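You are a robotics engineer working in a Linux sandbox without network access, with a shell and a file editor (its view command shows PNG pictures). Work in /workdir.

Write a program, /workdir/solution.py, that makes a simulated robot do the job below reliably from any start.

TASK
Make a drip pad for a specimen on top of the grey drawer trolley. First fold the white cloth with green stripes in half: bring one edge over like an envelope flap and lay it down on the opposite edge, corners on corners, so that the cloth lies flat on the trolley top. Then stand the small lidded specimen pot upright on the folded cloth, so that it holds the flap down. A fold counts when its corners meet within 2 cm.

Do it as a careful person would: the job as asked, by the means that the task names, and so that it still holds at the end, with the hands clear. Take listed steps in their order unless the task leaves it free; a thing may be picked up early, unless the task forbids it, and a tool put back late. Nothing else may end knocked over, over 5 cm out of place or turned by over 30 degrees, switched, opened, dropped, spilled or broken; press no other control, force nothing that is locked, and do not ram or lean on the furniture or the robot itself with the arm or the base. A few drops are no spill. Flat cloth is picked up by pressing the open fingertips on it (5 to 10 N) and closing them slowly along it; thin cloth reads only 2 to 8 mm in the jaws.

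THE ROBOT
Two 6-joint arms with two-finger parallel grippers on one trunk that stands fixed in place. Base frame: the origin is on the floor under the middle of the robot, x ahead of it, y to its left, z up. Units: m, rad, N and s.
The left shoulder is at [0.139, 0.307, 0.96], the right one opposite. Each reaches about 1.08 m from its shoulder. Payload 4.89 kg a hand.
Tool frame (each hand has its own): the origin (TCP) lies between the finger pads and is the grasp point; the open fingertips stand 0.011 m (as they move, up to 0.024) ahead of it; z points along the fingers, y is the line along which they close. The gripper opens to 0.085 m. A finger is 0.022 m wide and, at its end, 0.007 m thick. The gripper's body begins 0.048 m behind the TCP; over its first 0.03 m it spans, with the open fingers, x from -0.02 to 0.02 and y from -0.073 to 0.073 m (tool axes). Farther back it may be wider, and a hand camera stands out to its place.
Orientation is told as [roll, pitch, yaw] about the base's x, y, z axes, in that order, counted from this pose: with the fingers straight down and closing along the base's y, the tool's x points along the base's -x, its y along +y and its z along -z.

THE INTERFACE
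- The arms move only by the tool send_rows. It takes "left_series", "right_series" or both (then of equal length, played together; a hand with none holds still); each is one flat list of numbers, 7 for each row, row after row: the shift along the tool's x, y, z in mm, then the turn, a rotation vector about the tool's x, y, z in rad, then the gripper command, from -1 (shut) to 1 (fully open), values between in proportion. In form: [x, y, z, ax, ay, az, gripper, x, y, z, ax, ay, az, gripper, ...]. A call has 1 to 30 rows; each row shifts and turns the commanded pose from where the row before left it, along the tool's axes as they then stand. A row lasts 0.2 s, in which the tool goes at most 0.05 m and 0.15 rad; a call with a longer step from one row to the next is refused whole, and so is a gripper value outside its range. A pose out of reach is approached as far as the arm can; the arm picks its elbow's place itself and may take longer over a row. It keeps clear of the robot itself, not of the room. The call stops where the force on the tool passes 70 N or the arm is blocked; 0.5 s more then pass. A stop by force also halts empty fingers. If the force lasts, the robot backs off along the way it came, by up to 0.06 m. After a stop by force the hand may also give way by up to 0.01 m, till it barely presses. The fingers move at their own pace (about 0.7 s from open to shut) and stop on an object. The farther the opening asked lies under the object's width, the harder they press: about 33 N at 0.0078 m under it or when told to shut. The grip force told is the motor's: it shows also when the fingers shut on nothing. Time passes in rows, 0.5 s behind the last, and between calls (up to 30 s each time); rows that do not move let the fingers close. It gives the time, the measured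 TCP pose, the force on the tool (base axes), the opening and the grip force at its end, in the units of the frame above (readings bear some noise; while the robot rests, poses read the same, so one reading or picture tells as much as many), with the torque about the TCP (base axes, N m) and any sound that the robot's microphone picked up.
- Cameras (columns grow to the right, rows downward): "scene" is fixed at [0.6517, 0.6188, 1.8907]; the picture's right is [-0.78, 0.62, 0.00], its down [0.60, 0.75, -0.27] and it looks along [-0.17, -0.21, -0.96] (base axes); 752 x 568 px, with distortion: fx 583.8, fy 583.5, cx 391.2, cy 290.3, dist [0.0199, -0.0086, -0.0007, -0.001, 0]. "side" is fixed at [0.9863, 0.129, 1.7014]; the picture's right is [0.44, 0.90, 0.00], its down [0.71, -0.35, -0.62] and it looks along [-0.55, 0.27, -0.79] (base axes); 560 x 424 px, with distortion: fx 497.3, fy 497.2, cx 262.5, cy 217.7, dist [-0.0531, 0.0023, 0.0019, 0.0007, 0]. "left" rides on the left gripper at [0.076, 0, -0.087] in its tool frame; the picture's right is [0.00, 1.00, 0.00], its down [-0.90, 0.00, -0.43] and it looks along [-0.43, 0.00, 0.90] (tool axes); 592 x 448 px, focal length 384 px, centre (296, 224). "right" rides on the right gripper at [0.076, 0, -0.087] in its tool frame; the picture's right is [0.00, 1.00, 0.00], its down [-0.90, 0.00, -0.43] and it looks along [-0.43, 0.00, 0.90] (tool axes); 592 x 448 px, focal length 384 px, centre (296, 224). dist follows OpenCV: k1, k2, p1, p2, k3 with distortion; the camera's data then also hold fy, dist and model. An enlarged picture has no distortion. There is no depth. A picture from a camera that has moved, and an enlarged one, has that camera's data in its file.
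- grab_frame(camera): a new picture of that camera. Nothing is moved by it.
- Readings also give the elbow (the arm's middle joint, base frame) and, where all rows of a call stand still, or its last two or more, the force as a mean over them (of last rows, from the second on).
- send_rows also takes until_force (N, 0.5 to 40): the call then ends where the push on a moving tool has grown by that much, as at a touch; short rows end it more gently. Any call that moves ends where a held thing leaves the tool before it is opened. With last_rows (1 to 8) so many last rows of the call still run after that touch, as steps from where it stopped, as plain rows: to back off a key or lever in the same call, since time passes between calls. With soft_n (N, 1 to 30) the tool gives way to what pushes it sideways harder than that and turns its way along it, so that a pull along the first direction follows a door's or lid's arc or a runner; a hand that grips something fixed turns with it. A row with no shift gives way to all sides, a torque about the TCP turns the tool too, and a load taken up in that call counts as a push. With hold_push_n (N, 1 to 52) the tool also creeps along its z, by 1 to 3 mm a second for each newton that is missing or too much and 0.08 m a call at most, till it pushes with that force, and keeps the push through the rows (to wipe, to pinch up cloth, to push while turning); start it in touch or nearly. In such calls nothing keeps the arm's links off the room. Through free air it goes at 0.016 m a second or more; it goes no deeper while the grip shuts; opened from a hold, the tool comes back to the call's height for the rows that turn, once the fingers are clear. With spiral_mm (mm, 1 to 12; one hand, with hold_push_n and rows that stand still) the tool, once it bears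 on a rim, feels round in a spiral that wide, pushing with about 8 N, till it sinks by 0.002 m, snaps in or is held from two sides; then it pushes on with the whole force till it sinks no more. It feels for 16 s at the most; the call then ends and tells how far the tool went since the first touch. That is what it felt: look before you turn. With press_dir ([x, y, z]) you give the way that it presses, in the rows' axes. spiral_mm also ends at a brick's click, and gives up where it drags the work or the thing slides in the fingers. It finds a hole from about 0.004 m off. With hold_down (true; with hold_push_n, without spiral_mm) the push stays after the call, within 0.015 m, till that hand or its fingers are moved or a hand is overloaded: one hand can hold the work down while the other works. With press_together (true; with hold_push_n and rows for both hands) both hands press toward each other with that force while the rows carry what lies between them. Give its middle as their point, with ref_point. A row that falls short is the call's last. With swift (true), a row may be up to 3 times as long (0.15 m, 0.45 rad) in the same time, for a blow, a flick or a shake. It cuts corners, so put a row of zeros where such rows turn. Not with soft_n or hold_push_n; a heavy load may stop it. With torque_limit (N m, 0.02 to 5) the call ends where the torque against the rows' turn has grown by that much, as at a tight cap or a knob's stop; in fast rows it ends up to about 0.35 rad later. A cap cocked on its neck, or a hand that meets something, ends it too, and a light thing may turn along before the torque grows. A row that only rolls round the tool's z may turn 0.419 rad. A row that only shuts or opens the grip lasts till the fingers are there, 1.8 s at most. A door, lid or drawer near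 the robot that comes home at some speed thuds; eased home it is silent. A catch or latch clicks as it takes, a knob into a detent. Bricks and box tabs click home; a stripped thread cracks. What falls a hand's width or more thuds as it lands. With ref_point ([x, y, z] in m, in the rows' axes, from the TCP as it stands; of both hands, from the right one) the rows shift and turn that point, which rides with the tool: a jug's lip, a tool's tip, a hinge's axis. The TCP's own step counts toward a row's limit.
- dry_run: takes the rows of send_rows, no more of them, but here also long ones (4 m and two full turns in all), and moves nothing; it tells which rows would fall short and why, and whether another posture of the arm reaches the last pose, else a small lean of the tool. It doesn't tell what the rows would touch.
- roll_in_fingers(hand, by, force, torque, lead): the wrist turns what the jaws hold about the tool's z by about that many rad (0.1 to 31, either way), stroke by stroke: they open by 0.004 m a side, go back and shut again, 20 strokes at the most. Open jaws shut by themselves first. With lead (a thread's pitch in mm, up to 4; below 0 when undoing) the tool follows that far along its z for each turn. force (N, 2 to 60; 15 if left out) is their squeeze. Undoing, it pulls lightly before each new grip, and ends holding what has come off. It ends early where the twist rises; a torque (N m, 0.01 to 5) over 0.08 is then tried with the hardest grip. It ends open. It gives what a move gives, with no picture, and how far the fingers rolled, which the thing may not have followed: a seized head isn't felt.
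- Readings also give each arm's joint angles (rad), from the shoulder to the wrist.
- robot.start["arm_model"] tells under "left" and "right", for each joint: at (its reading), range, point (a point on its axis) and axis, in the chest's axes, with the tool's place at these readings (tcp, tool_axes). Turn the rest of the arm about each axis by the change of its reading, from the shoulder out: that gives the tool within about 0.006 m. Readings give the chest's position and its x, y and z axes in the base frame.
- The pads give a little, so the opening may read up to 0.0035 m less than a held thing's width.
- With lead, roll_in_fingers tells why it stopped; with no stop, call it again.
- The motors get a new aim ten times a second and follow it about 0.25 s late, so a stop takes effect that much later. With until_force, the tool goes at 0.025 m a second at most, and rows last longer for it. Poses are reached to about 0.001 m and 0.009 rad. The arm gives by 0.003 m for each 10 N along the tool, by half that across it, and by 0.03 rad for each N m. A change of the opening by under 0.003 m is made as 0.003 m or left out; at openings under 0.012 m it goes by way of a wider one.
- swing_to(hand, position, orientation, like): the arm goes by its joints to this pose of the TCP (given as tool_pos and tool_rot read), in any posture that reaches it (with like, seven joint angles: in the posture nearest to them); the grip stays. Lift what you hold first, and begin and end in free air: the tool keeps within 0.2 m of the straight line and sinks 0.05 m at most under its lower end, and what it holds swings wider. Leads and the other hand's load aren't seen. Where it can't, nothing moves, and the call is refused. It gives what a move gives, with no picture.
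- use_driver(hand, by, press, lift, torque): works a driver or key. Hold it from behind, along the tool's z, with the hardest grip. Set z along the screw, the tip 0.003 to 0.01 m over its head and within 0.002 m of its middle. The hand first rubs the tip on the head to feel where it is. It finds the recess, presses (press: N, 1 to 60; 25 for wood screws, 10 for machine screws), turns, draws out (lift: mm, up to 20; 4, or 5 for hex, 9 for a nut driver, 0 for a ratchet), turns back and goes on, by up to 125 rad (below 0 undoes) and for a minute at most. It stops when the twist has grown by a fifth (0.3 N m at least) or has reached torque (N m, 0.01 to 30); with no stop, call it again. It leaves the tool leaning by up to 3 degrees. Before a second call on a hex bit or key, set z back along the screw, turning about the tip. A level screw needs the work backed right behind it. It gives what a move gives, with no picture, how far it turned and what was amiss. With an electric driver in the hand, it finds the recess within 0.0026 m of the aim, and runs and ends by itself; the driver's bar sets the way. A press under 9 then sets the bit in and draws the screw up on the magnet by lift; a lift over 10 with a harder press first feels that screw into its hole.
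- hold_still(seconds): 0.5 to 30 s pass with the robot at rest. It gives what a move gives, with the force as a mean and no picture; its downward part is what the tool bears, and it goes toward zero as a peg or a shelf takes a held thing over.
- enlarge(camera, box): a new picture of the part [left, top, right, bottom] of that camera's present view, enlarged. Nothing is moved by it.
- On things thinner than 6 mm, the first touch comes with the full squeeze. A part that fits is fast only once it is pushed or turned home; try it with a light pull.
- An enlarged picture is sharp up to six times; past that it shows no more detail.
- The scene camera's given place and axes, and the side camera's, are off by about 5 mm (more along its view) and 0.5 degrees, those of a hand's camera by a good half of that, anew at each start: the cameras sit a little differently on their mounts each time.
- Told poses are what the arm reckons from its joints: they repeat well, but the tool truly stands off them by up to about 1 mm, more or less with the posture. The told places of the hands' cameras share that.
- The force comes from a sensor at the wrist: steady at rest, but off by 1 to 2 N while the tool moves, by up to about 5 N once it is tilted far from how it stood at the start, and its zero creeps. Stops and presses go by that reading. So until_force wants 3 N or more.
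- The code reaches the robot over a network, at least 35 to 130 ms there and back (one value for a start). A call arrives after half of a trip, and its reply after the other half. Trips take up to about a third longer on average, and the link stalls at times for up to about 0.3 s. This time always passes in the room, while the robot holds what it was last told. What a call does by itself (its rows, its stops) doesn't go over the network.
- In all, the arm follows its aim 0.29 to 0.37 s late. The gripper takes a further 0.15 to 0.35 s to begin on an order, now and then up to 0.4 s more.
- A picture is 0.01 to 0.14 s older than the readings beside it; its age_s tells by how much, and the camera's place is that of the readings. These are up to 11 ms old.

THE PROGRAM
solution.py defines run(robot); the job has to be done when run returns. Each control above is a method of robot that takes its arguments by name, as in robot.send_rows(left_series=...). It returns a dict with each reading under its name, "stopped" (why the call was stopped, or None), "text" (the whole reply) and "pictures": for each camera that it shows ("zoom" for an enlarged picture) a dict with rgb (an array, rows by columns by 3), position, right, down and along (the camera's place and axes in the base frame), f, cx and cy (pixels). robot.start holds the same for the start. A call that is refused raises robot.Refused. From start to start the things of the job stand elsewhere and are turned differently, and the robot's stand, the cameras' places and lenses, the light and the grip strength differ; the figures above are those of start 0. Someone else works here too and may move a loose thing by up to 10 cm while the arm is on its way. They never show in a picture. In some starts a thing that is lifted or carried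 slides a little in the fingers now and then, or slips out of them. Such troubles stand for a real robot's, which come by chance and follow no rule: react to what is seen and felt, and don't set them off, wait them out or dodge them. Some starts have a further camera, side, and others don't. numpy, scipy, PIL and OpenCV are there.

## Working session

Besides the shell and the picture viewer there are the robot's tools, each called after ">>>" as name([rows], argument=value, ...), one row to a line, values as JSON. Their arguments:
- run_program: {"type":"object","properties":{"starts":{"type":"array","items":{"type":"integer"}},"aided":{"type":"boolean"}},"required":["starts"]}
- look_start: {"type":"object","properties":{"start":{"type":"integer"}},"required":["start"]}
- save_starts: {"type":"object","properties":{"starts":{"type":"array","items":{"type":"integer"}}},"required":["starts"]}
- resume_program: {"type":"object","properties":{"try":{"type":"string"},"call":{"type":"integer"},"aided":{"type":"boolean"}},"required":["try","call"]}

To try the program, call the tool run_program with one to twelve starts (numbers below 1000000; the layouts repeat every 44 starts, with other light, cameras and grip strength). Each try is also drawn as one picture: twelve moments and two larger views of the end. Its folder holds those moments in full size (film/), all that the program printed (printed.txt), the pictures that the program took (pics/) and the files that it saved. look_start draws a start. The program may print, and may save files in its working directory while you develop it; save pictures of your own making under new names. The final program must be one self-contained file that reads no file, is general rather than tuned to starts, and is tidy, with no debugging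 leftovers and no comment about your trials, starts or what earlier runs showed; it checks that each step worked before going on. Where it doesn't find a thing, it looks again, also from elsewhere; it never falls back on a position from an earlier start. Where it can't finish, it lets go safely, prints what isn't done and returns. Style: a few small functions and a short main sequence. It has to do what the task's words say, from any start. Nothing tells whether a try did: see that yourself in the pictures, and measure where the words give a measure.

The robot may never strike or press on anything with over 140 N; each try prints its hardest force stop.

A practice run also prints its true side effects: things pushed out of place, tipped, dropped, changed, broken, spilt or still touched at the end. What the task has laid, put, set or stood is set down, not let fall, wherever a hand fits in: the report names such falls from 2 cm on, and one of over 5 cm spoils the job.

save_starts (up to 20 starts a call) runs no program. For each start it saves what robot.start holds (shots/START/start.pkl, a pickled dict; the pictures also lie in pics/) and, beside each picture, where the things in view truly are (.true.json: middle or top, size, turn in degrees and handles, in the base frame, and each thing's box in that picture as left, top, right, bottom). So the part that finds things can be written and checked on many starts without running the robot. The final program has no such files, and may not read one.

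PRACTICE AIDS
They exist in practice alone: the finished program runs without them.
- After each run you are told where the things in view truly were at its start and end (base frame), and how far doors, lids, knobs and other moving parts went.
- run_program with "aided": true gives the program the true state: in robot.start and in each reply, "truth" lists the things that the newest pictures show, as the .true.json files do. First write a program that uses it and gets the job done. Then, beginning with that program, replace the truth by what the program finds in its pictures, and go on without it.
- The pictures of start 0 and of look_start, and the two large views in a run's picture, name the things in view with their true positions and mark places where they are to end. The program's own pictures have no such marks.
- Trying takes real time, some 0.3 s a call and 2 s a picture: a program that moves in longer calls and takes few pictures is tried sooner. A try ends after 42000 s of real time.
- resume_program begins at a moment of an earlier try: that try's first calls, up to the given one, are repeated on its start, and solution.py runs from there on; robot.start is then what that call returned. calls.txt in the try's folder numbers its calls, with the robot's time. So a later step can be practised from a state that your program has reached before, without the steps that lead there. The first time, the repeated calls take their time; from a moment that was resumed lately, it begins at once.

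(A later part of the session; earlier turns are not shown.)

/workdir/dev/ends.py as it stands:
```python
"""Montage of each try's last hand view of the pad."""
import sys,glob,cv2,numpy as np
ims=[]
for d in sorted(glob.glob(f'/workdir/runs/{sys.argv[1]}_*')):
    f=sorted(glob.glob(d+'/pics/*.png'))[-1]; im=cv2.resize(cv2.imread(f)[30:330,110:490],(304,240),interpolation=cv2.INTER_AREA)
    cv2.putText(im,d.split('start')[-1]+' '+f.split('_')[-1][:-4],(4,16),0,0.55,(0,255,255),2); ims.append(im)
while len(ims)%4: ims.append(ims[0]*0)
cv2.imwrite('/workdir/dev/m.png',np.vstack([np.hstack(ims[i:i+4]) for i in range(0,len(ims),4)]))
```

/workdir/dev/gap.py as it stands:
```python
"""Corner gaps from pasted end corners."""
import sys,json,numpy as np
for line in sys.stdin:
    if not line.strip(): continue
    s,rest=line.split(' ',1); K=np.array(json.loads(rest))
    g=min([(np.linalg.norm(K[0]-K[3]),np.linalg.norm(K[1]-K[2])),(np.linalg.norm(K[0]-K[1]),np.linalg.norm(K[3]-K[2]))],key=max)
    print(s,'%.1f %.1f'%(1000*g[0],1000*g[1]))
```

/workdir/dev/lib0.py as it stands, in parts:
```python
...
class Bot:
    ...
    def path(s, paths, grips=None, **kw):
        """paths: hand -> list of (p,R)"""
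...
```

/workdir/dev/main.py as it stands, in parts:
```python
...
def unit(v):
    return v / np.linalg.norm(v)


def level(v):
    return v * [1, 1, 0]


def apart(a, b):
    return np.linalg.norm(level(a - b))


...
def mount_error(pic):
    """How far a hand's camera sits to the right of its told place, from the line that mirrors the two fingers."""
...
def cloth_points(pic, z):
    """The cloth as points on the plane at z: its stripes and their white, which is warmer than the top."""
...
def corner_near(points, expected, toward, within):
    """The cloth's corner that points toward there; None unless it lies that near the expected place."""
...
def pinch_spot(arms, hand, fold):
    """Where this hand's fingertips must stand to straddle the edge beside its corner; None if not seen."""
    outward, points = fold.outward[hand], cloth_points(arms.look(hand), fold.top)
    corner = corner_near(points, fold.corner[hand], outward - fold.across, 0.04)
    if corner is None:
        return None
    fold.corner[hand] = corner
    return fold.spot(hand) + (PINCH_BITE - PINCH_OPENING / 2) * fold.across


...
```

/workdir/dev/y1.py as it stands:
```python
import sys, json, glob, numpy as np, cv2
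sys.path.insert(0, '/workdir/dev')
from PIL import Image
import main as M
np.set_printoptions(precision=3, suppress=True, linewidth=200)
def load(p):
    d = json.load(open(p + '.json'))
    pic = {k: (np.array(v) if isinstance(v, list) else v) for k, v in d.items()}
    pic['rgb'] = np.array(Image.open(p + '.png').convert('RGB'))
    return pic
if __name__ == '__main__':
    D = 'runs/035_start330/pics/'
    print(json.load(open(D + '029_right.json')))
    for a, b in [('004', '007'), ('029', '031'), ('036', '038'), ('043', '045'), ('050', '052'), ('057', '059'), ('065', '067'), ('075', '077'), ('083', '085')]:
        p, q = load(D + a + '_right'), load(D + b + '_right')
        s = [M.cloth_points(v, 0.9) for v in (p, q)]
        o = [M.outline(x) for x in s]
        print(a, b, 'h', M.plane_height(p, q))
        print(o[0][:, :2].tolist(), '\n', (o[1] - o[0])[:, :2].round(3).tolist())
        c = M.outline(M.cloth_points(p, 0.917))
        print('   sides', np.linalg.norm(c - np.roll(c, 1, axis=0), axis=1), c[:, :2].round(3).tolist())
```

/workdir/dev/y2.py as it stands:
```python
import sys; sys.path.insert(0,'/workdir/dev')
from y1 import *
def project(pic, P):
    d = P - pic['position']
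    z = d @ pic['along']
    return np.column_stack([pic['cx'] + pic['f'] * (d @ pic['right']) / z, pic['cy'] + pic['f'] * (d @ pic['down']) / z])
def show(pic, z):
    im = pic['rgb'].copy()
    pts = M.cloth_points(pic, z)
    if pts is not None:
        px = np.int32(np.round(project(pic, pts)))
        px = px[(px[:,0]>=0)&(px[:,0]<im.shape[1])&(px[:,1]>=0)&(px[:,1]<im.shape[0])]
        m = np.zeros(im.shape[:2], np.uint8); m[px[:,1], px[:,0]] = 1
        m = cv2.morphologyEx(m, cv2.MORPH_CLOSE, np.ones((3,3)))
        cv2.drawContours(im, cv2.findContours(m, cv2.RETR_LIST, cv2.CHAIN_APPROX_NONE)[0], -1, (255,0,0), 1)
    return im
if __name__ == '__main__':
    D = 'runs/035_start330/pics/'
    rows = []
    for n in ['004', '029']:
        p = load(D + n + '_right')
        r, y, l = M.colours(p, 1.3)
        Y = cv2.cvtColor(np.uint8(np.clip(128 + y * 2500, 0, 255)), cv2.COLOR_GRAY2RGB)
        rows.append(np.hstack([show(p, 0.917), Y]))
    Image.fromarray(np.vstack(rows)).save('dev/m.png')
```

>>> run_program(starts=[338,339,340,341,342,343,344,346,347,348,349,374])

```text
start 338: the program ran to its end; ended at 77 s after 61 calls; force stops 0; side effects: none; picture: runs/042_start338/film.png
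truly, at the start (base frame, m): cleaning cloth middle [0.576, 0.024, 0.916], its own corners [[0.415, 0.177, 0.917], [0.424, -0.125, 0.918], [0.727, -0.123, 0.917], [0.719, 0.179, 0.917]], 100% lying open; sample trolley top top [0.575, 0.025, 0.915], turned -90.0 degrees; urine pot middle [0.573, -0.2, 0.949], turned 0.0 degrees
truly, at the end (base frame, m): cleaning cloth middle [0.638, 0.028, 0.917], its own corners [[0.713, 0.183, 0.921], [0.714, -0.114, 0.917], [0.713, -0.121, 0.917], [0.707, 0.181, 0.916]], 52% lying open; sample trolley top top [0.575, 0.025, 0.915], turned -90.0 degrees; urine pot middle [0.642, 0.029, 0.951], turned 0.0 degrees
truly, parts that move: top sample trolley drawer slides from 0 (shut) to 355 (open) mm: 0 at the start, 0 to 0 on the way, 0 at the end
By the pad's outline, the left corners lie about 1.1 cm apart.
By the pad's outline, the right corners lie about 0.5 cm apart.
The pot stands on the folded cloth.

start 339: the program ran to its end; ended at 80 s after 60 calls; force stops 0; side effects: none; picture: runs/042_start339/film.png
truly, at the start (base frame, m): cleaning cloth middle [0.763, -0.043, 0.916], its own corners [[0.602, 0.11, 0.917], [0.611, -0.192, 0.918], [0.914, -0.19, 0.917], [0.906, 0.112, 0.917]], 100% lying open; sample trolley top top [0.762, -0.042, 0.915], turned -90.0 degrees; urine pot middle [0.76, -0.267, 0.949], turned 0.0 degrees; top sample trolley drawer middle [0.656, -0.042, 0.783], slid to 0.0 (shut 0.0, open 0.355)
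truly, at the end (base frame, m): cleaning cloth middle [0.713, -0.049, 0.917], its own corners [[0.783, 0.106, 0.926], [0.791, -0.188, 0.917], [0.789, -0.196, 0.916], [0.777, 0.106, 0.916]], 52% lying open; sample trolley top top [0.762, -0.042, 0.915], turned -90.0 degrees; urine pot middle [0.713, -0.048, 0.951], turned 2.0 degrees
truly, parts that move: top sample trolley drawer slides from 0 (shut) to 355 (open) mm: 0 at the start, 0 to 0 on the way, 0 at the end; second sample trolley drawer slides from 0 (shut) to 355 (open) mm: 0 at the start, 0 to 0 on the way, 0 at the end
By the pad's outline, the left corners lie about 0.7 cm apart.
By the pad's outline, the right corners lie about 0.9 cm apart.
The pot stands on the folded cloth.

start 340: the program ran to its end; ended at 89 s after 59 calls; force stops 0; side effects: none; picture: runs/042_start340/film.png
truly, at the start (base frame, m): cleaning cloth middle [0.646, 0.074, 0.916], its own corners [[0.485, 0.227, 0.917], [0.494, -0.075, 0.918], [0.797, -0.073, 0.917], [0.789, 0.229, 0.917]], 100% lying open; sample trolley top top [0.645, 0.075, 0.915], turned -90.0 degrees; urine pot middle [0.643, -0.15, 0.949], turned 0.0 degrees; cool box lid middle [0.799, 0.72, 1.175], turned to -0.0 degrees (shut 0.0, open 105.0); cool box middle [0.8, 0.72, 0.994], turned -90.0 degrees
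truly, at the end (base frame, m): cleaning cloth middle [0.675, 0.076, 0.917], its own corners [[0.741, 0.232, 0.926], [0.752, -0.065, 0.918], [0.751, -0.073, 0.916], [0.745, 0.229, 0.916]], 53% lying open; sample trolley top top [0.645, 0.075, 0.915], turned -90.0 degrees; urine pot middle [0.675, 0.076, 0.951], turned 0.0 degrees
truly, parts that move: cool box lid turns from 0 (shut) to 105 (open) degrees: -0 at the start, -0 to -0 on the way, -0 at the end; top sample trolley drawer slides from 0 (shut) to 355 (open) mm: 0 at the start, 0 to 0 on the way, 0 at the end; second sample trolley drawer slides from 0 (shut) to 355 (open) mm: 0 at the start, 0 to 0 on the way, 0 at the end
By the pad's outline, the left corners lie about 0.6 cm apart.
By the pad's outline, the right corners lie about 0.4 cm apart.
The pot stands on the folded cloth.

start 341: the program ran to its end; ended at 102 s after 71 calls; force stops 0; side effects: none; picture: runs/042_start341/film.png
truly, at the start (base frame, m): cleaning cloth middle [0.713, 0.062, 0.916], its own corners [[0.552, 0.215, 0.917], [0.561, -0.087, 0.918], [0.864, -0.085, 0.917], [0.856, 0.217, 0.917]], 100% lying open; sample trolley top top [0.712, 0.063, 0.915], turned -90.0 degrees; urine pot middle [0.71, -0.162, 0.949], turned 0.0 degrees; top sample trolley drawer middle [0.606, 0.063, 0.783], slid to 0.0 (shut 0.0, open 0.355)
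truly, at the end (base frame, m): cleaning cloth middle [0.693, 0.064, 0.917], its own corners [[0.756, 0.22, 0.926], [0.767, -0.079, 0.926], [0.772, -0.084, 0.916], [0.76, 0.218, 0.916]], 53% lying open; sample trolley top top [0.712, 0.063, 0.915], turned -90.0 degrees; urine pot middle [0.698, 0.067, 0.951], turned -2.0 degrees; cool box lid middle [0.699, 0.62, 1.175], turned to -0.0 degrees (shut 0.0, open 105.0)
truly, parts that move: top sample trolley drawer slides from 0 (shut) to 355 (open) mm: 0 at the start, 0 to 0 on the way, 0 at the end; cool box lid turns from 0 (shut) to 105 (open) degrees: -0 at the start, -0 to -0 on the way, -0 at the end; second sample trolley drawer slides from 0 (shut) to 355 (open) mm: 0 at the start, 0 to 0 on the way, 0 at the end; cool box handle turns from -96 (shut) to 96 (open) degrees: -96 at the start, -96 to -96 on the way, -96 at the end
By the pad's outline, the left corners lie about 0.5 cm apart.
By the pad's outline, the right corners lie about 1.2 cm apart.
The pot stands on the folded cloth.

start 342: the program ran to its end; ended at 86 s after 60 calls; force stops 0; side effects: none; picture: runs/042_start342/film.png
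truly, at the start (base frame, m): cleaning cloth middle [0.773, 0.074, 0.916], its own corners [[0.612, 0.227, 0.917], [0.621, -0.075, 0.918], [0.924, -0.073, 0.917], [0.916, 0.229, 0.917]], 100% lying open; sample trolley top top [0.772, 0.075, 0.915], turned -90.0 degrees; urine pot middle [0.77, -0.15, 0.949], turned 0.0 degrees
truly, at the end (base frame, m): cleaning cloth middle [0.695, 0.074, 0.917], its own corners [[0.759, 0.231, 0.926], [0.776, -0.062, 0.916], [0.772, -0.075, 0.917], [0.762, 0.228, 0.916]], 52% lying open; sample trolley top top [0.772, 0.075, 0.915], turned -90.0 degrees; urine pot middle [0.692, 0.07, 0.951], turned -5.0 degrees
truly, parts that move: top sample trolley drawer slides from 0 (shut) to 355 (open) mm: 0 at the start, 0 to 0 on the way, 0 at the end; second sample trolley drawer slides from 0 (shut) to 355 (open) mm: 0 at the start, 0 to 0 on the way, 0 at the end
By the pad's outline, the left corners lie about 0.6 cm apart.
By the pad's outline, the right corners lie about 0.6 cm apart.
The pot stands on the folded cloth.

start 343: the program ran to its end; ended at 85 s after 58 calls; force stops 0; side effects: none; picture: runs/042_start343/film.png
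truly, at the start (base frame, m): cleaning cloth middle [0.763, -0.007, 0.916], its own corners [[0.602, 0.146, 0.917], [0.611, -0.156, 0.918], [0.914, -0.154, 0.917], [0.906, 0.148, 0.917]], 100% lying open; sample trolley top top [0.762, -0.006, 0.915], turned -90.0 degrees; urine pot middle [0.76, -0.231, 0.949], turned 0.0 degrees; top sample trolley drawer middle [0.656, -0.006, 0.783], slid to 0.0 (shut 0.0, open 0.355)
truly, at the end (base frame, m): cleaning cloth middle [0.715, -0.004, 0.917], its own corners [[0.777, 0.154, 0.926], [0.79, -0.146, 0.926], [0.796, -0.151, 0.917], [0.78, 0.152, 0.916]], 53% lying open; sample trolley top top [0.762, -0.006, 0.915], turned -90.0 degrees; urine pot middle [0.717, -0.004, 0.951], turned 1.0 degrees
truly, parts that move: top sample trolley drawer slides from 0 (shut) to 355 (open) mm: 0 at the start, 0 to 0 on the way, 0 at the end; second sample trolley drawer slides from 0 (shut) to 355 (open) mm: 0 at the start, 0 to 0 on the way, 0 at the end
By the pad's outline, the left corners lie about 0.2 cm apart.
By the pad's outline, the right corners lie about 0.2 cm apart.
The pot stands on the folded cloth.

start 344: the program ran to its end; ended at 82 s after 63 calls; force stops 0; side effects: none; picture: runs/042_start344/film.png
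truly, at the start (base frame, m): cleaning cloth middle [0.584, -0.026, 0.916], its own corners [[0.423, 0.127, 0.917], [0.432, -0.175, 0.918], [0.735, -0.173, 0.917], [0.727, 0.129, 0.917]], 100% lying open; sample trolley top top [0.583, -0.025, 0.915], turned -90.0 degrees; urine pot middle [0.581, -0.25, 0.949], turned 0.0 degrees
truly, at the end (base frame, m): cleaning cloth middle [0.648, -0.025, 0.917], its own corners [[0.718, 0.131, 0.926], [0.721, -0.169, 0.922], [0.723, -0.172, 0.917], [0.712, 0.131, 0.916]], 51% lying open; sample trolley top top [0.583, -0.025, 0.915], turned -90.0 degrees; urine pot middle [0.649, -0.028, 0.951], turned 5.0 degrees; cool box lid middle [0.749, 0.62, 1.175], turned to -0.0 degrees (shut 0.0, open 105.0)
truly, parts that move: cool box lid turns from 0 (shut) to 105 (open) degrees: -0 at the start, -0 to -0 on the way, -0 at the end; top sample trolley drawer slides from 0 (shut) to 355 (open) mm: 0 at the start, 0 to 0 on the way, 0 at the end
By the pad's outline, the left corners lie about 0.7 cm apart.
By the pad's outline, the right corners lie about 0.3 cm apart.
The pot stands on the folded cloth.

start 346: the program ran to its end; ended at 84 s after 65 calls; force stops 0; side effects: none; picture: runs/042_start346/film.png
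truly, at the start (base frame, m): cleaning cloth middle [0.629, 0.024, 0.916], its own corners [[0.468, 0.177, 0.917], [0.477, -0.125, 0.918], [0.78, -0.123, 0.917], [0.772, 0.179, 0.917]], 100% lying open; sample trolley top top [0.628, 0.025, 0.915], turned -90.0 degrees; urine pot middle [0.626, -0.2, 0.949], turned 0.0 degrees; top sample trolley drawer middle [0.522, 0.025, 0.783], slid to 0.0 (shut 0.0, open 0.355)
truly, at the end (base frame, m): cleaning cloth middle [0.692, 0.026, 0.917], its own corners [[0.767, 0.183, 0.922], [0.769, -0.115, 0.916], [0.765, -0.125, 0.917], [0.762, 0.178, 0.916]], 52% lying open; sample trolley top top [0.628, 0.025, 0.915], turned -90.0 degrees; urine pot middle [0.693, 0.026, 0.951], turned 1.0 degrees
truly, parts that move: top sample trolley drawer slides from 0 (shut) to 355 (open) mm: 0 at the start, 0 to 0 on the way, 0 at the end
By the pad's outline, the left corners lie about 1.2 cm apart.
By the pad's outline, the right corners lie about 1.5 cm apart.
The pot stands on the folded cloth.

start 347: the program ran to its end; ended at 82 s after 60 calls; force stops 0; side effects: none; picture: runs/042_start347/film.png
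truly, at the start (base frame, m): cleaning cloth middle [0.813, -0.015, 0.916], its own corners [[0.652, 0.138, 0.917], [0.661, -0.164, 0.918], [0.964, -0.162, 0.917], [0.956, 0.14, 0.917]], 100% lying open; sample trolley top top [0.812, -0.014, 0.915], turned -90.0 degrees; urine pot middle [0.81, -0.239, 0.949], turned 0.0 degrees; top sample trolley drawer middle [0.706, -0.014, 0.783], slid to 0.0 (shut 0.0, open 0.355)
truly, at the end (base frame, m): cleaning cloth middle [0.742, -0.018, 0.917], its own corners [[0.813, 0.139, 0.922], [0.821, -0.159, 0.924], [0.821, -0.164, 0.917], [0.804, 0.138, 0.916]], 52% lying open; sample trolley top top [0.812, -0.014, 0.915], turned -90.0 degrees; urine pot middle [0.743, -0.021, 0.951], turned 0.0 degrees
truly, parts that move: top sample trolley drawer slides from 0 (shut) to 355 (open) mm: 0 at the start, 0 to 0 on the way, 0 at the end; second sample trolley drawer slides from 0 (shut) to 355 (open) mm: 0 at the start, 0 to 0 on the way, 0 at the end
By the pad's outline, the left corners lie about 0.5 cm apart.
By the pad's outline, the right corners lie about 0.2 cm apart.
The pot stands on the folded cloth.

start 348: the program ran to its end; ended at 86 s after 60 calls; force stops 0; side effects: none; picture: runs/042_start348/film.png
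truly, at the start (base frame, m): cleaning cloth middle [0.677, 0.024, 0.916], its own corners [[0.516, 0.177, 0.917], [0.525, -0.125, 0.918], [0.828, -0.123, 0.917], [0.82, 0.179, 0.917]], 100% lying open; sample trolley top top [0.676, 0.025, 0.915], turned -90.0 degrees; urine pot middle [0.674, -0.2, 0.949], turned 0.0 degrees; top sample trolley drawer middle [0.57, 0.025, 0.783], slid to 0.0 (shut 0.0, open 0.355)
truly, at the end (base frame, m): cleaning cloth middle [0.705, 0.026, 0.917], its own corners [[0.771, 0.183, 0.926], [0.778, -0.118, 0.926], [0.783, -0.122, 0.916], [0.773, 0.181, 0.916]], 52% lying open; sample trolley top top [0.676, 0.025, 0.915], turned -90.0 degrees; urine pot middle [0.703, 0.026, 0.951], turned 0.0 degrees; cool box lid middle [0.699, 0.67, 1.175], turned to -0.0 degrees (shut 0.0, open 105.0)
truly, parts that move: top sample trolley drawer slides from 0 (shut) to 355 (open) mm: 0 at the start, 0 to 0 on the way, 0 at the end; second sample trolley drawer slides from 0 (shut) to 355 (open) mm: 0 at the start, 0 to 0 on the way, 0 at the end; cool box lid turns from 0 (shut) to 105 (open) degrees: -0 at the start, -0 to -0 on the way, -0 at the end
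By the pad's outline, the left corners lie about 0.6 cm apart.
By the pad's outline, the right corners lie about 1.7 cm apart.
The pot stands on the folded cloth.

start 349: the program ran to its end; ended at 137 s after 99 calls; force stops 0; side effects: none; picture: runs/042_start349/film.png
truly, at the start (base frame, m): cleaning cloth middle [0.866, 0.074, 0.916], its own corners [[0.705, 0.227, 0.917], [0.714, -0.075, 0.918], [1.017, -0.073, 0.917], [1.009, 0.229, 0.917]], 100% lying open; sample trolley top top [0.865, 0.075, 0.915], turned -90.0 degrees; urine pot middle [0.863, -0.15, 0.949], turned 0.0 degrees; top sample trolley drawer middle [0.759, 0.075, 0.783], slid to 0.0 (shut 0.0, open 0.355)
truly, at the end (base frame, m): cleaning cloth middle [0.79, 0.074, 0.917], its own corners [[0.86, 0.231, 0.921], [0.865, -0.068, 0.926], [0.87, -0.074, 0.916], [0.855, 0.229, 0.916]], 52% lying open; sample trolley top top [0.865, 0.075, 0.915], turned -90.0 degrees; urine pot middle [0.793, 0.077, 0.951], turned -6.0 degrees
truly, parts that move: top sample trolley drawer slides from 0 (shut) to 355 (open) mm: 0 at the start, 0 to 0 on the way, 0 at the end; second sample trolley drawer slides from 0 (shut) to 355 (open) mm: 0 at the start, 0 to 0 on the way, 0 at the end
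By the pad's outline, the left corners lie about 1.0 cm apart.
By the pad's outline, the right corners lie about 0.2 cm apart.
The pot stands on the folded cloth.

start 374: the program ran to its end; ended at 84 s after 60 calls; force stops 0; side effects: none; picture: runs/042_start374/film.png
truly, at the start (base frame, m): cleaning cloth middle [0.701, -0.026, 0.916], its own corners [[0.54, 0.127, 0.917], [0.549, -0.175, 0.918], [0.852, -0.173, 0.917], [0.844, 0.129, 0.917]], 100% lying open; sample trolley top top [0.7, -0.025, 0.915], turned -90.0 degrees; urine pot middle [0.698, -0.25, 0.949], turned 0.0 degrees
truly, at the end (base frame, m): cleaning cloth middle [0.736, -0.021, 0.917], its own corners [[0.809, 0.133, 0.922], [0.814, -0.161, 0.918], [0.815, -0.167, 0.917], [0.8, 0.135, 0.917]], 52% lying open; sample trolley top top [0.7, -0.025, 0.915], turned -90.0 degrees; urine pot middle [0.74, -0.021, 0.951], turned 1.0 degrees
truly, parts that move: top sample trolley drawer slides from 0 (shut) to 355 (open) mm: 0 at the start, 0 to 0 on the way, 0 at the end; second sample trolley drawer slides from 0 (shut) to 355 (open) mm: 0 at the start, 0 to 0 on the way, 0 at the end
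By the pad's outline, the left corners lie about 2.2 cm apart.
By the pad's outline, the right corners lie about 0.7 cm apart.
The pot stands on the folded cloth.
```

```bash
cd /workdir && python3 dev/gap.py <<'EOF'
338 [[0.713, 0.183, 0.921], [0.714, -0.114, 0.917], [0.713, -0.121, 0.917], [0.707, 0.181, 0.916]]
339 [[0.783, 0.106, 0.926], [0.791, -0.188, 0.917], [0.789, -0.196, 0.916], [0.777, 0.106, 0.916]]
340 [[0.741, 0.232, 0.926], [0.752, -0.065, 0.918], [0.751, -0.073, 0.916], [0.745, 0.229, 0.916]]
341 [[0.756, 0.22, 0.926], [0.767, -0.079, 0.926], [0.772, -0.084, 0.916], [0.76, 0.218, 0.916]]
342 [[0.759, 0.231, 0.926], [0.776, -0.062, 0.916], [0.772, -0.075, 0.917], [0.762, 0.228, 0.916]]
343 [[0.777, 0.154, 0.926], [0.79, -0.146, 0.926], [0.796, -0.151, 0.917], [0.78, 0.152, 0.916]]
344 [[0.718, 0.131, 0.926], [0.721, -0.169, 0.922], [0.723, -0.172, 0.917], [0.712, 0.131, 0.916]]
346 [[0.767, 0.183, 0.922], [0.769, -0.115, 0.916], [0.765, -0.125, 0.917], [0.762, 0.178, 0.916]]
347 [[0.813, 0.139, 0.922], [0.821, -0.159, 0.924], [0.821, -0.164, 0.917], [0.804, 0.138, 0.916]]
348 [[0.771, 0.183, 0.926], [0.778, -0.118, 0.926], [0.783, -0.122, 0.916], [0.773, 0.181, 0.916]]
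349 [[0.86, 0.231, 0.921], [0.865, -0.068, 0.926], [0.87, -0.074, 0.916], [0.855, 0.229, 0.916]]
374 [[0.809, 0.133, 0.922], [0.814, -0.161, 0.918], [0.815, -0.167, 0.917], [0.8, 0.135, 0.917]]
EOF
python3 dev/ends.py 042; sed -n '44,99p' runs/042_start349/calls.txt | sed 's/ s send_rows/m/; s/ s grab_frame/P/' | tr '\n' ';'; ls runs/042_start349/pics | grep png | tr '\n' ' '
```

```text
338 8.1 7.1
339 11.7 8.3
340 11.2 8.3
341 11.0 12.2
342 10.9 13.6
343 10.6 11.9
344 11.7 6.2
346 9.3 10.8
347 10.9 8.6
348 10.4 11.9
349 7.3 12.7
374 10.5 6.2
44 55.3m;45 57.9m;46 59.8m;47 62.0m;48 62.1P;49 62.4P;50 64.3m;51 64.5P;52 64.9P;53 66.8m;54 67.0P;55 67.3P;56 68.9m;57 69.0P;58 69.4P;59 70.7m;60 72.3m;61 73.6m;62 75.2m;63 76.7m;64 78.2m;65 79.8m;66 81.3m;67 82.4m;68 84.4m;69 84.5P;70 84.9P;71 85.2P;72 88.4m;73 89.5m;74 91.9m;75 92.0P;76 93.0m;77 93.2P;78 97.3m;79 99.1m;80 100.7m;81 102.8m;82 103.0P;83 105.5m;84 105.7P;85 106.7m;86 107.7m;87 110.4m;88 110.6P;89 115.0m;90 117.3m;91 119.3m;92 124.2m;93 128.2m;94 129.6m;95 131.9m;96 132.1P;97 134.4m;98 134.6P;99 137.2m;000_left.png 000_right.png 000_scene.png 000_side.png 001_scene.png 004_left.png 007_left.png 010_left.png 011_right.png 015_left.png 016_right.png 021_left.png 022_right.png 027_left.png 028_right.png 034_scene.png 037_left.png 040_left.png 043_left.png 044_right.png 048_left.png 049_right.png 058_left.png 059_right.png 061_left.png 062_right.png 064_left.png 066_right.png 068_left.png 069_right.png 083_left.png 084_right.png 085_scene.png 090_right.png 092_right.png 099_right.png 101_right.png 106_right.png 117_right.png 119_right.png 
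```

View /workdir/dev/m.png

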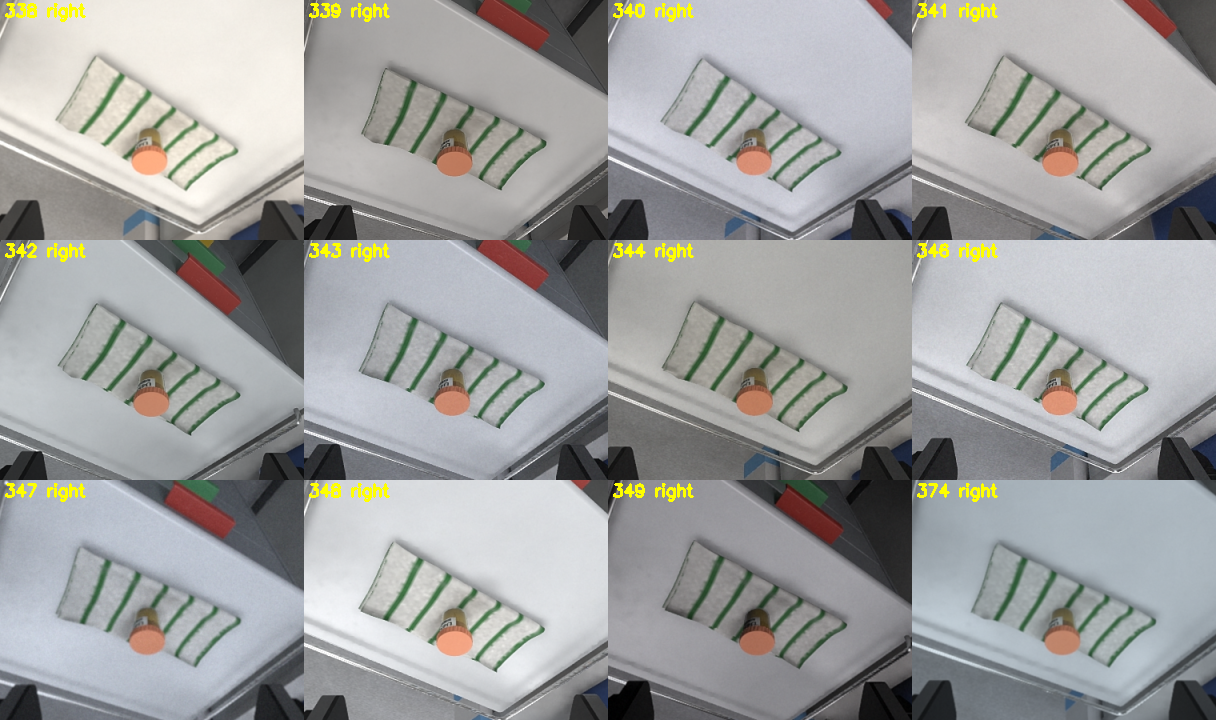

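View /workdir/runs/042_start349/film.png

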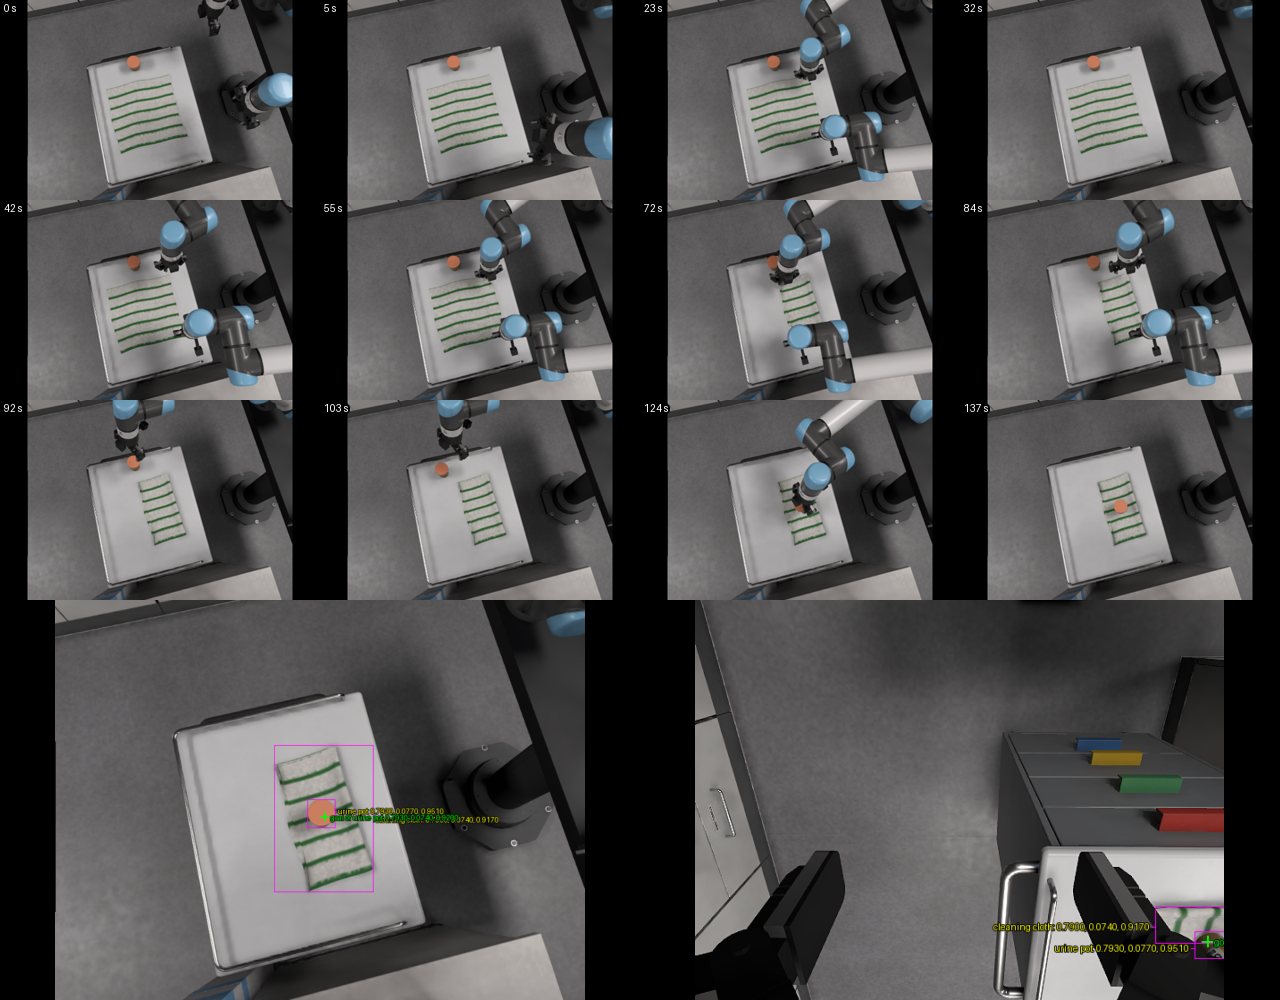

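```bash
cd /workdir && cat > dev/y8.py <<'EOF'
import sys; sys.path.insert(0,'/workdir/dev')
from y2 import *
D = 'runs/042_start349/pics/'
ims = []
for n in ['010_left','015_left','021_left','027_left','048_left','011_right','016_right','022_right','028_right','049_right']:
    p = load(D + n); left = 'left' in n
    pts = M.cloth_points(p, 0.917)
    c = M.corner_near(pts, np.array([0.705,0.227,0.917] if left else [0.714,-0.075,0.917]), np.array([-1, 1 if left else -1, 0]), 0.04)
    print(n, p['position'], c)
    im = show(p, 0.917)
    if c is not None: cv2.circle(im, tuple(int(v) for v in project(p, c[None])[0]), 6, (255,255,0), 2)
    ims.append(im[90:390, 130:460])
Image.fromarray(np.vstack([np.hstack(ims[:5]), np.hstack(ims[5:])])).save('dev/m.png')
EOF
python3 dev/y8.py
```

```text
010_left [0.707 0.287 1.131] [0.705 0.223 0.917]
015_left [0.711 0.289 1.027] [0.706 0.224 0.917]
021_left [0.713 0.288 1.028] [0.706 0.223 0.917]
027_left [0.711 0.287 1.027] [0.705 0.224 0.917]
048_left [0.712 0.287 1.027] [0.705 0.224 0.917]
011_right [ 0.719 -0.138  1.131] [ 0.714 -0.073  0.917]
016_right [ 0.724 -0.14   1.027] [ 0.716 -0.061  0.917]
022_right [ 0.724 -0.126  1.028] [ 0.715 -0.075  0.917]
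028_right [ 0.724 -0.139  1.027] [ 0.72  -0.075  0.917]
049_right [ 0.724 -0.139  1.027] [ 0.719 -0.075  0.917]
```

View /workdir/dev/m.png

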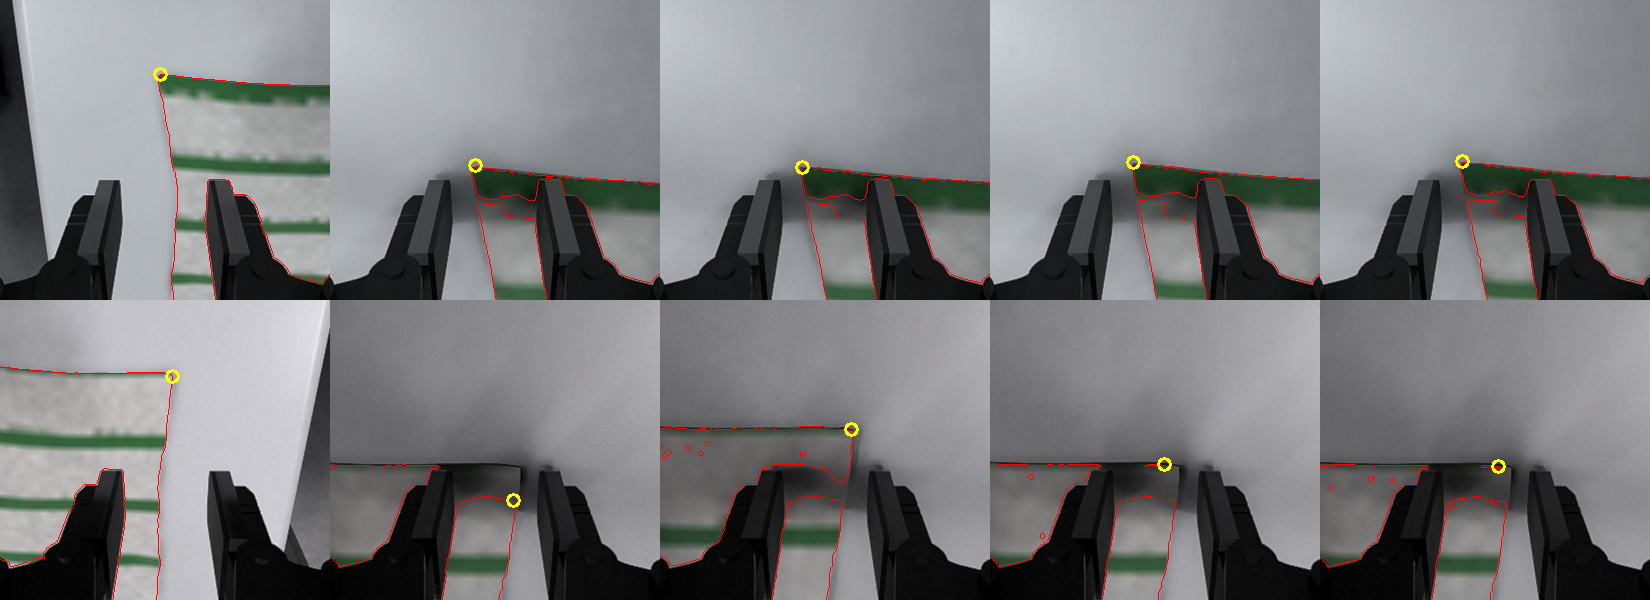

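```bash
cd /workdir && ls shots/1/pics | head -4; python3 - <<'EOF'
import json
d = json.load(open('/workdir/shots/1/pics/000_scene.true.json'))
print([ (t['name'], t.get('own_corners')) for t in (d if isinstance(d, list) else d.get('things', d)) if 'cloth' in t['name']])
EOF
cat > dev/y9.py <<'EOF'
import sys, re, pickle; sys.path.insert(0,'/workdir/dev')
from y1 import *
from multiprocessing import Pool
cv2.setNumThreads(1)
def truth(n):
    for f in glob.glob(f'shots/{n % 44}/pics/*.true.json'):
        for t in json.load(open(f)):
            if t['name'] == 'cleaning cloth': return np.array(t['own_corners'])
def one(d):
    K = truth(int(d.split('start')[-1]))
    if K is None or (int(d.split('start')[-1]) % 44) == 18: return []
    out = []
    for hand, i, j, k in (('left', 0, 1, 3), ('right', 1, 0, 2)):
        P = sorted(glob.glob(f'{d}/pics/*_{hand}.png')); mount = []; low = False
        for p in P[:9]:
            pic = load(p[:-4]); mount.append(M.mount_error(pic))
            z = pic['position'][2]
            if low and z > 1.04: break
            if z > 1.16 or M.apart(pic['position'], K[i]) > 0.1: continue
            low = z < 1.04
            pic['position'] = pic['position'] + np.median(mount) * pic['right']
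            pts = M.cloth_points(pic, 0.917)
            if pts is None: continue
            outward = M.unit(M.level(K[i] - K[j])); ac = M.level(K[k] - K[i]); ac = M.unit(ac - ac @ outward * outward)
            pts = pts[np.linalg.norm(M.level(pts - K[i]), axis=1) < 0.1]
            out.append((p, low, hand, K[i], outward, ac, np.float32(pts)))
    return out
if __name__ == '__main__':
    D = [d for pat in ('030','031','034','035','036','041','042') for d in sorted(glob.glob(f'runs/{pat}_*'))]
    with Pool() as pool: R = sum(pool.map(one, D), [])
    pickle.dump(R, open('/tmp/touch.pkl', 'wb')); print(len(R))
EOF
python3 dev/y9.py && cat > dev/y10.py <<'EOF'
import sys, pickle; sys.path.insert(0,'/workdir/dev')
from y1 import *
R = pickle.load(open('/tmp/touch.pkl', 'rb'))
def box(pts, c, outward, ac, radius, slope):
    off = pts - c; off = off[np.linalg.norm(off, axis=1) < radius]
    u, v = off @ outward, -off @ ac
    return c + (u - slope * abs(v)).max() * outward - (v - slope * abs(u)).max() * ac
for name, f in [('old', None)] + [(f'box {r} {s}', (r, s)) for r in (0.035, 0.045) for s in (0, 0.05, 0.1, 0.15)]:
    for low in (False, True):
        line = f'{name:15s} low={low!s:5}'
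        for hand in M.HANDS:
            E = []
            for p, l, h, K, outward, ac, pts in R:
                if l != low or h != hand: continue
                c = M.corner_near(pts, K, outward - ac, 0.04)
                if c is None: continue
                if f: c = box(pts, c, outward, ac, *f)
                E.append(((c - K) @ outward, (c - K) @ ac))
            E = 1000 * np.array(E)
            line += f' | {hand} n{len(E)} mean {E.mean(0).round(1)} sd {E.std(0).round(1)} worst {abs(E - np.median(E, 0)).max(0).round(1)}'
        print(line)
EOF
python3 dev/y10.py
```

```text
000_left.json
000_left.png
000_left.true.json
000_right.json
[('cleaning cloth', [[0.602, 0.062, 0.917], [0.611, -0.24, 0.918], [0.914, -0.238, 0.917], [0.906, 0.064, 0.917]])]multiprocessing.pool.RemoteTraceback: 
"""
Traceback (most recent call last):
  File "/workdir/dev/y9.py", line 10, in one
    K = truth(int(d.split('start')[-1]))
  File "/workdir/dev/y9.py", line 8, in truth
    if t['name'] == 'cleaning cloth': return np.array(t['own_corners'])
       ~^^^^^^^^
TypeError: string indices must be integers, not 'str'
"""

The above exception was the direct cause of the following exception:

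Traceback (most recent call last):
  File "/workdir/dev/y9.py", line 30, in <module>
    with Pool() as pool: R = sum(pool.map(one, D), [])
                                 ~~~~~~~~^^^^^^^^
TypeError: string indices must be integers, not 'str'
python3.13: can't open file '/workdir/dev/y10.py': [Errno 2] No such file or directory
```

```bash
cd /workdir && sed -i "s/for t in json.load(open(f)):/for t in json.load(open(f))['things']:/" dev/y9.py && python3 dev/y9.py; cat > dev/y10.py <<'EOF'
import sys, pickle; sys.path.insert(0,'/workdir/dev')
from y1 import *
R = pickle.load(open('/tmp/touch.pkl', 'rb'))
def box(pts, c, outward, ac, radius, slope):
    off = pts - c; off = off[np.linalg.norm(off, axis=1) < radius]
    u, v = off @ outward, -off @ ac
    return c + (u - slope * abs(v)).max() * outward - (v - slope * abs(u)).max() * ac
for name, f in [('old', None)] + [(f'box {r} {s}', (r, s)) for r in (0.035, 0.045) for s in (0, 0.05, 0.1)]:
    for low in (False, True):
        line = f'{name:15s} low={low!s:5}'
        for hand in M.HANDS:
            E = []
            for p, l, h, K, outward, ac, pts in R:
                if l != low or h != hand: continue
                c = M.corner_near(pts, K, outward - ac, 0.04)
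                if c is None: continue
                if f: c = box(pts, c, outward, ac, *f)
                E.append(((c - K) @ outward, (c - K) @ ac))
            E = 1000 * np.array(E)
            line += f' | {hand} n{len(E)} mean {E.mean(0).round(1)} sd {E.std(0).round(1)} worst {abs(E - np.median(E, 0)).max(0).round(1)}'
        print(line)
EOF
python3 dev/y10.py
```

```text
211
old             low=False | left n49 mean [0.1 0.9] sd [2.2 0.8] worst [5.1 2.1] | right n51 mean [-0.5  0.7] sd [2.1 0.7] worst [6.  2.8]
old             low=True  | left n53 mean [0.3 1.1] sd [2.2 1. ] worst [4.1 2. ] | right n58 mean [-1.1  0.7] sd [2.5 1. ] worst [12.6  4.9]
box 0.035 0     low=False | left n49 mean [ 0.3 -0. ] sd [2.2 0.7] worst [4.9 1.9] | right n51 mean [ 0.7 -0.1] sd [2.1 0.6] worst [6.5 2.3]
box 0.035 0     low=True  | left n53 mean [0.5 0.6] sd [2.3 0.9] worst [4.7 2. ] | right n58 mean [0.6 0.2] sd [1.9 0.7] worst [6.4 2.1]
box 0.035 0.05  low=False | left n49 mean [0.3 0.1] sd [2.2 0.7] worst [4.9 1.9] | right n51 mean [0.4 0. ] sd [2.1 0.6] worst [6.5 2.5]
box 0.035 0.05  low=True  | left n53 mean [0.5 0.7] sd [2.3 0.9] worst [4.6 2. ] | right n58 mean [0.2 0.3] sd [1.9 0.7] worst [6.4 2.8]
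box 0.035 0.1   low=False | left n49 mean [0.3 0.1] sd [2.2 0.7] worst [4.9 1.9] | right n51 mean [0.2 0.1] sd [2.1 0.6] worst [6.4 2.6]
box 0.035 0.1   low=True  | left n53 mean [0.4 0.8] sd [2.2 0.9] worst [4.5 2. ] | right n58 mean [-0.1  0.4] sd [1.9 0.8] worst [6.6 3.4]
box 0.045 0     low=False | left n49 mean [ 0.3 -0. ] sd [2.2 0.7] worst [4.9 1.9] | right n51 mean [ 0.7 -0.1] sd [2.1 0.6] worst [6.5 2.3]
box 0.045 0     low=True  | left n53 mean [0.5 0.6] sd [2.3 0.9] worst [4.7 2. ] | right n58 mean [0.6 0.2] sd [2.  0.7] worst [6.4 2.1]
box 0.045 0.05  low=False | left n49 mean [0.3 0.1] sd [2.2 0.7] worst [4.9 1.9] | right n51 mean [0.4 0. ] sd [2.1 0.6] worst [6.5 2.5]
box 0.045 0.05  low=True  | left n53 mean [0.5 0.7] sd [2.3 0.9] worst [4.6 2. ] | right n58 mean [0.2 0.3] sd [1.9 0.7] worst [6.4 2.8]
box 0.045 0.1   low=False | left n49 mean [0.3 0.1] sd [2.2 0.7] worst [4.9 1.9] | right n51 mean [0.2 0.1] sd [2.1 0.6] worst [6.4 2.6]
box 0.045 0.1   low=True  | left n53 mean [0.4 0.8] sd [2.2 0.9] worst [4.5 2. ] | right n58 mean [-0.1  0.4] sd [1.9 0.8] worst [6.6 3.4]
```

```bash
cd /workdir && cp dev/main.py dev/main_v4.py && python3 - <<'EOF'
s = open('dev/main.py').read()
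old = '''    fold.corner[hand] = corner
'''
new = '''    # The shadow between the fingertips may hide the corner itself, but not the two edges that lead to it.
    near = points[np.linalg.norm(points - corner, axis=1) < 0.035] - corner
    fold.corner[hand] = corner + (near @ outward).max() * outward + (near @ fold.across).min() * fold.across
'''
assert s.count(old) == 1
open('dev/main.py', 'w').write(s.replace(old, new))
EOF
cp dev/main.py solution.py && python3 -c "import solution" && diff dev/main_v3.py solution.py | grep '^>' 
```

```text
> MOST_SKEW = 0.008  # the flap is never held farther to the side of the far corners
>     def view(self, hand, spot, back=0.25, height=0.34):
>         warm &= between | (cv2.GaussianBlur(pic["rgb"], (0, 0), 1.3).max(axis=2) < 251)  # glare has no true colour
>     distances = itertools.cycle((0.25, 0.4))
>         pic = arms.view(hand, middle, next(distances))
>     """Move the hands' fingertips. False if the cloth left them on the way."""
>     return arms.move({hand: fold.pose(hand, tip) for hand, tip in tips.items()}, step=step)
>     # The shadow between the fingertips may hide the corner itself, but not the two edges that lead to it.
>     near = points[np.linalg.norm(points - corner, axis=1) < 0.035] - corner
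>     fold.corner[hand] = corner + (near @ outward).max() * outward + (near @ fold.across).min() * fold.across
> def touch_corners(arms, fold, hands):
>     """Set the fingertips down across the edge at their corners, which tells the top's height. True if they stand right."""
>     arms.opening.update(dict.fromkeys(hands, PINCH_OPENING))
>     carry(arms, fold, {hand: fold.spot(hand) + 0.1 * UP for hand in hands}, step=0.04)
>     spots = {hand: pinch_spot(arms, hand, fold) for hand in hands}
>         arms.move({hand: fold.pinch_pose(hand, spots[hand] + height * UP) for hand in hands}, step=0.02)
>         if arms.shift(hands, -(height + 0.04) * UP, step=0.005, until_force=3):
>         fold.top = min(tip[2] - dip(axes) for tip, axes in map(arms.pose, hands)) + 0.001
>         spots = {hand: pinch_spot(arms, hand, fold) for hand in hands}
>                and apart(spots[hand], arms.tip(hand)) < 0.006 for hand in hands):
>         arms.shift(hands, 0.012 * UP)
> def empty_hands(arms):
>     return [hand for hand in HANDS if arms.opening[hand] > 0 or arms.width(hand) < 0.0005]
>     taken = {}
>     for _ in range(4):
>         hands = empty_hands(arms)
>         if hands:
>             if not touch_corners(arms, fold, hands):
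>                 break
>             arms.jaws(hands, PINCH_OPENING, rows=3, hold_push_n=7)
>             arms.jaws(hands, 0, rows=3, hold_push_n=7)
>             taken.update({hand: level(arms.tip(hand)) + fold.top * UP for hand in hands})
>         if not empty_hands(arms) and carry(arms, fold, lifted, step=0.01) and not empty_hands(arms):
>         # A hand that still has its corner waits low with it, as letting go would leave a pleat.
>         carry(arms, fold, {hand: lifted[hand] if hand in empty_hands(arms) else taken[hand] + 0.004 * UP for hand in HANDS})
>     arms.jaws(HANDS, PINCH_OPENING)
>     skew = np.clip(0.8 * fold.shear, -MOST_SKEW, MOST_SKEW)
>     fold.along = {hand: (taken[hand] - middle) @ edge - skew for hand in HANDS}
>         if not (held and hover(arms, fold, short, height, step=0.012)) or empty_hands(arms):
>         gap = np.hypot(2 * (tip - bend) @ fold.across + BEND - fold.length, (tip - far) @ fold.outward[hand])
>         print(f"By the pad's outline, the {hand} corners lie about {100 * gap:.1f} cm apart.")
```

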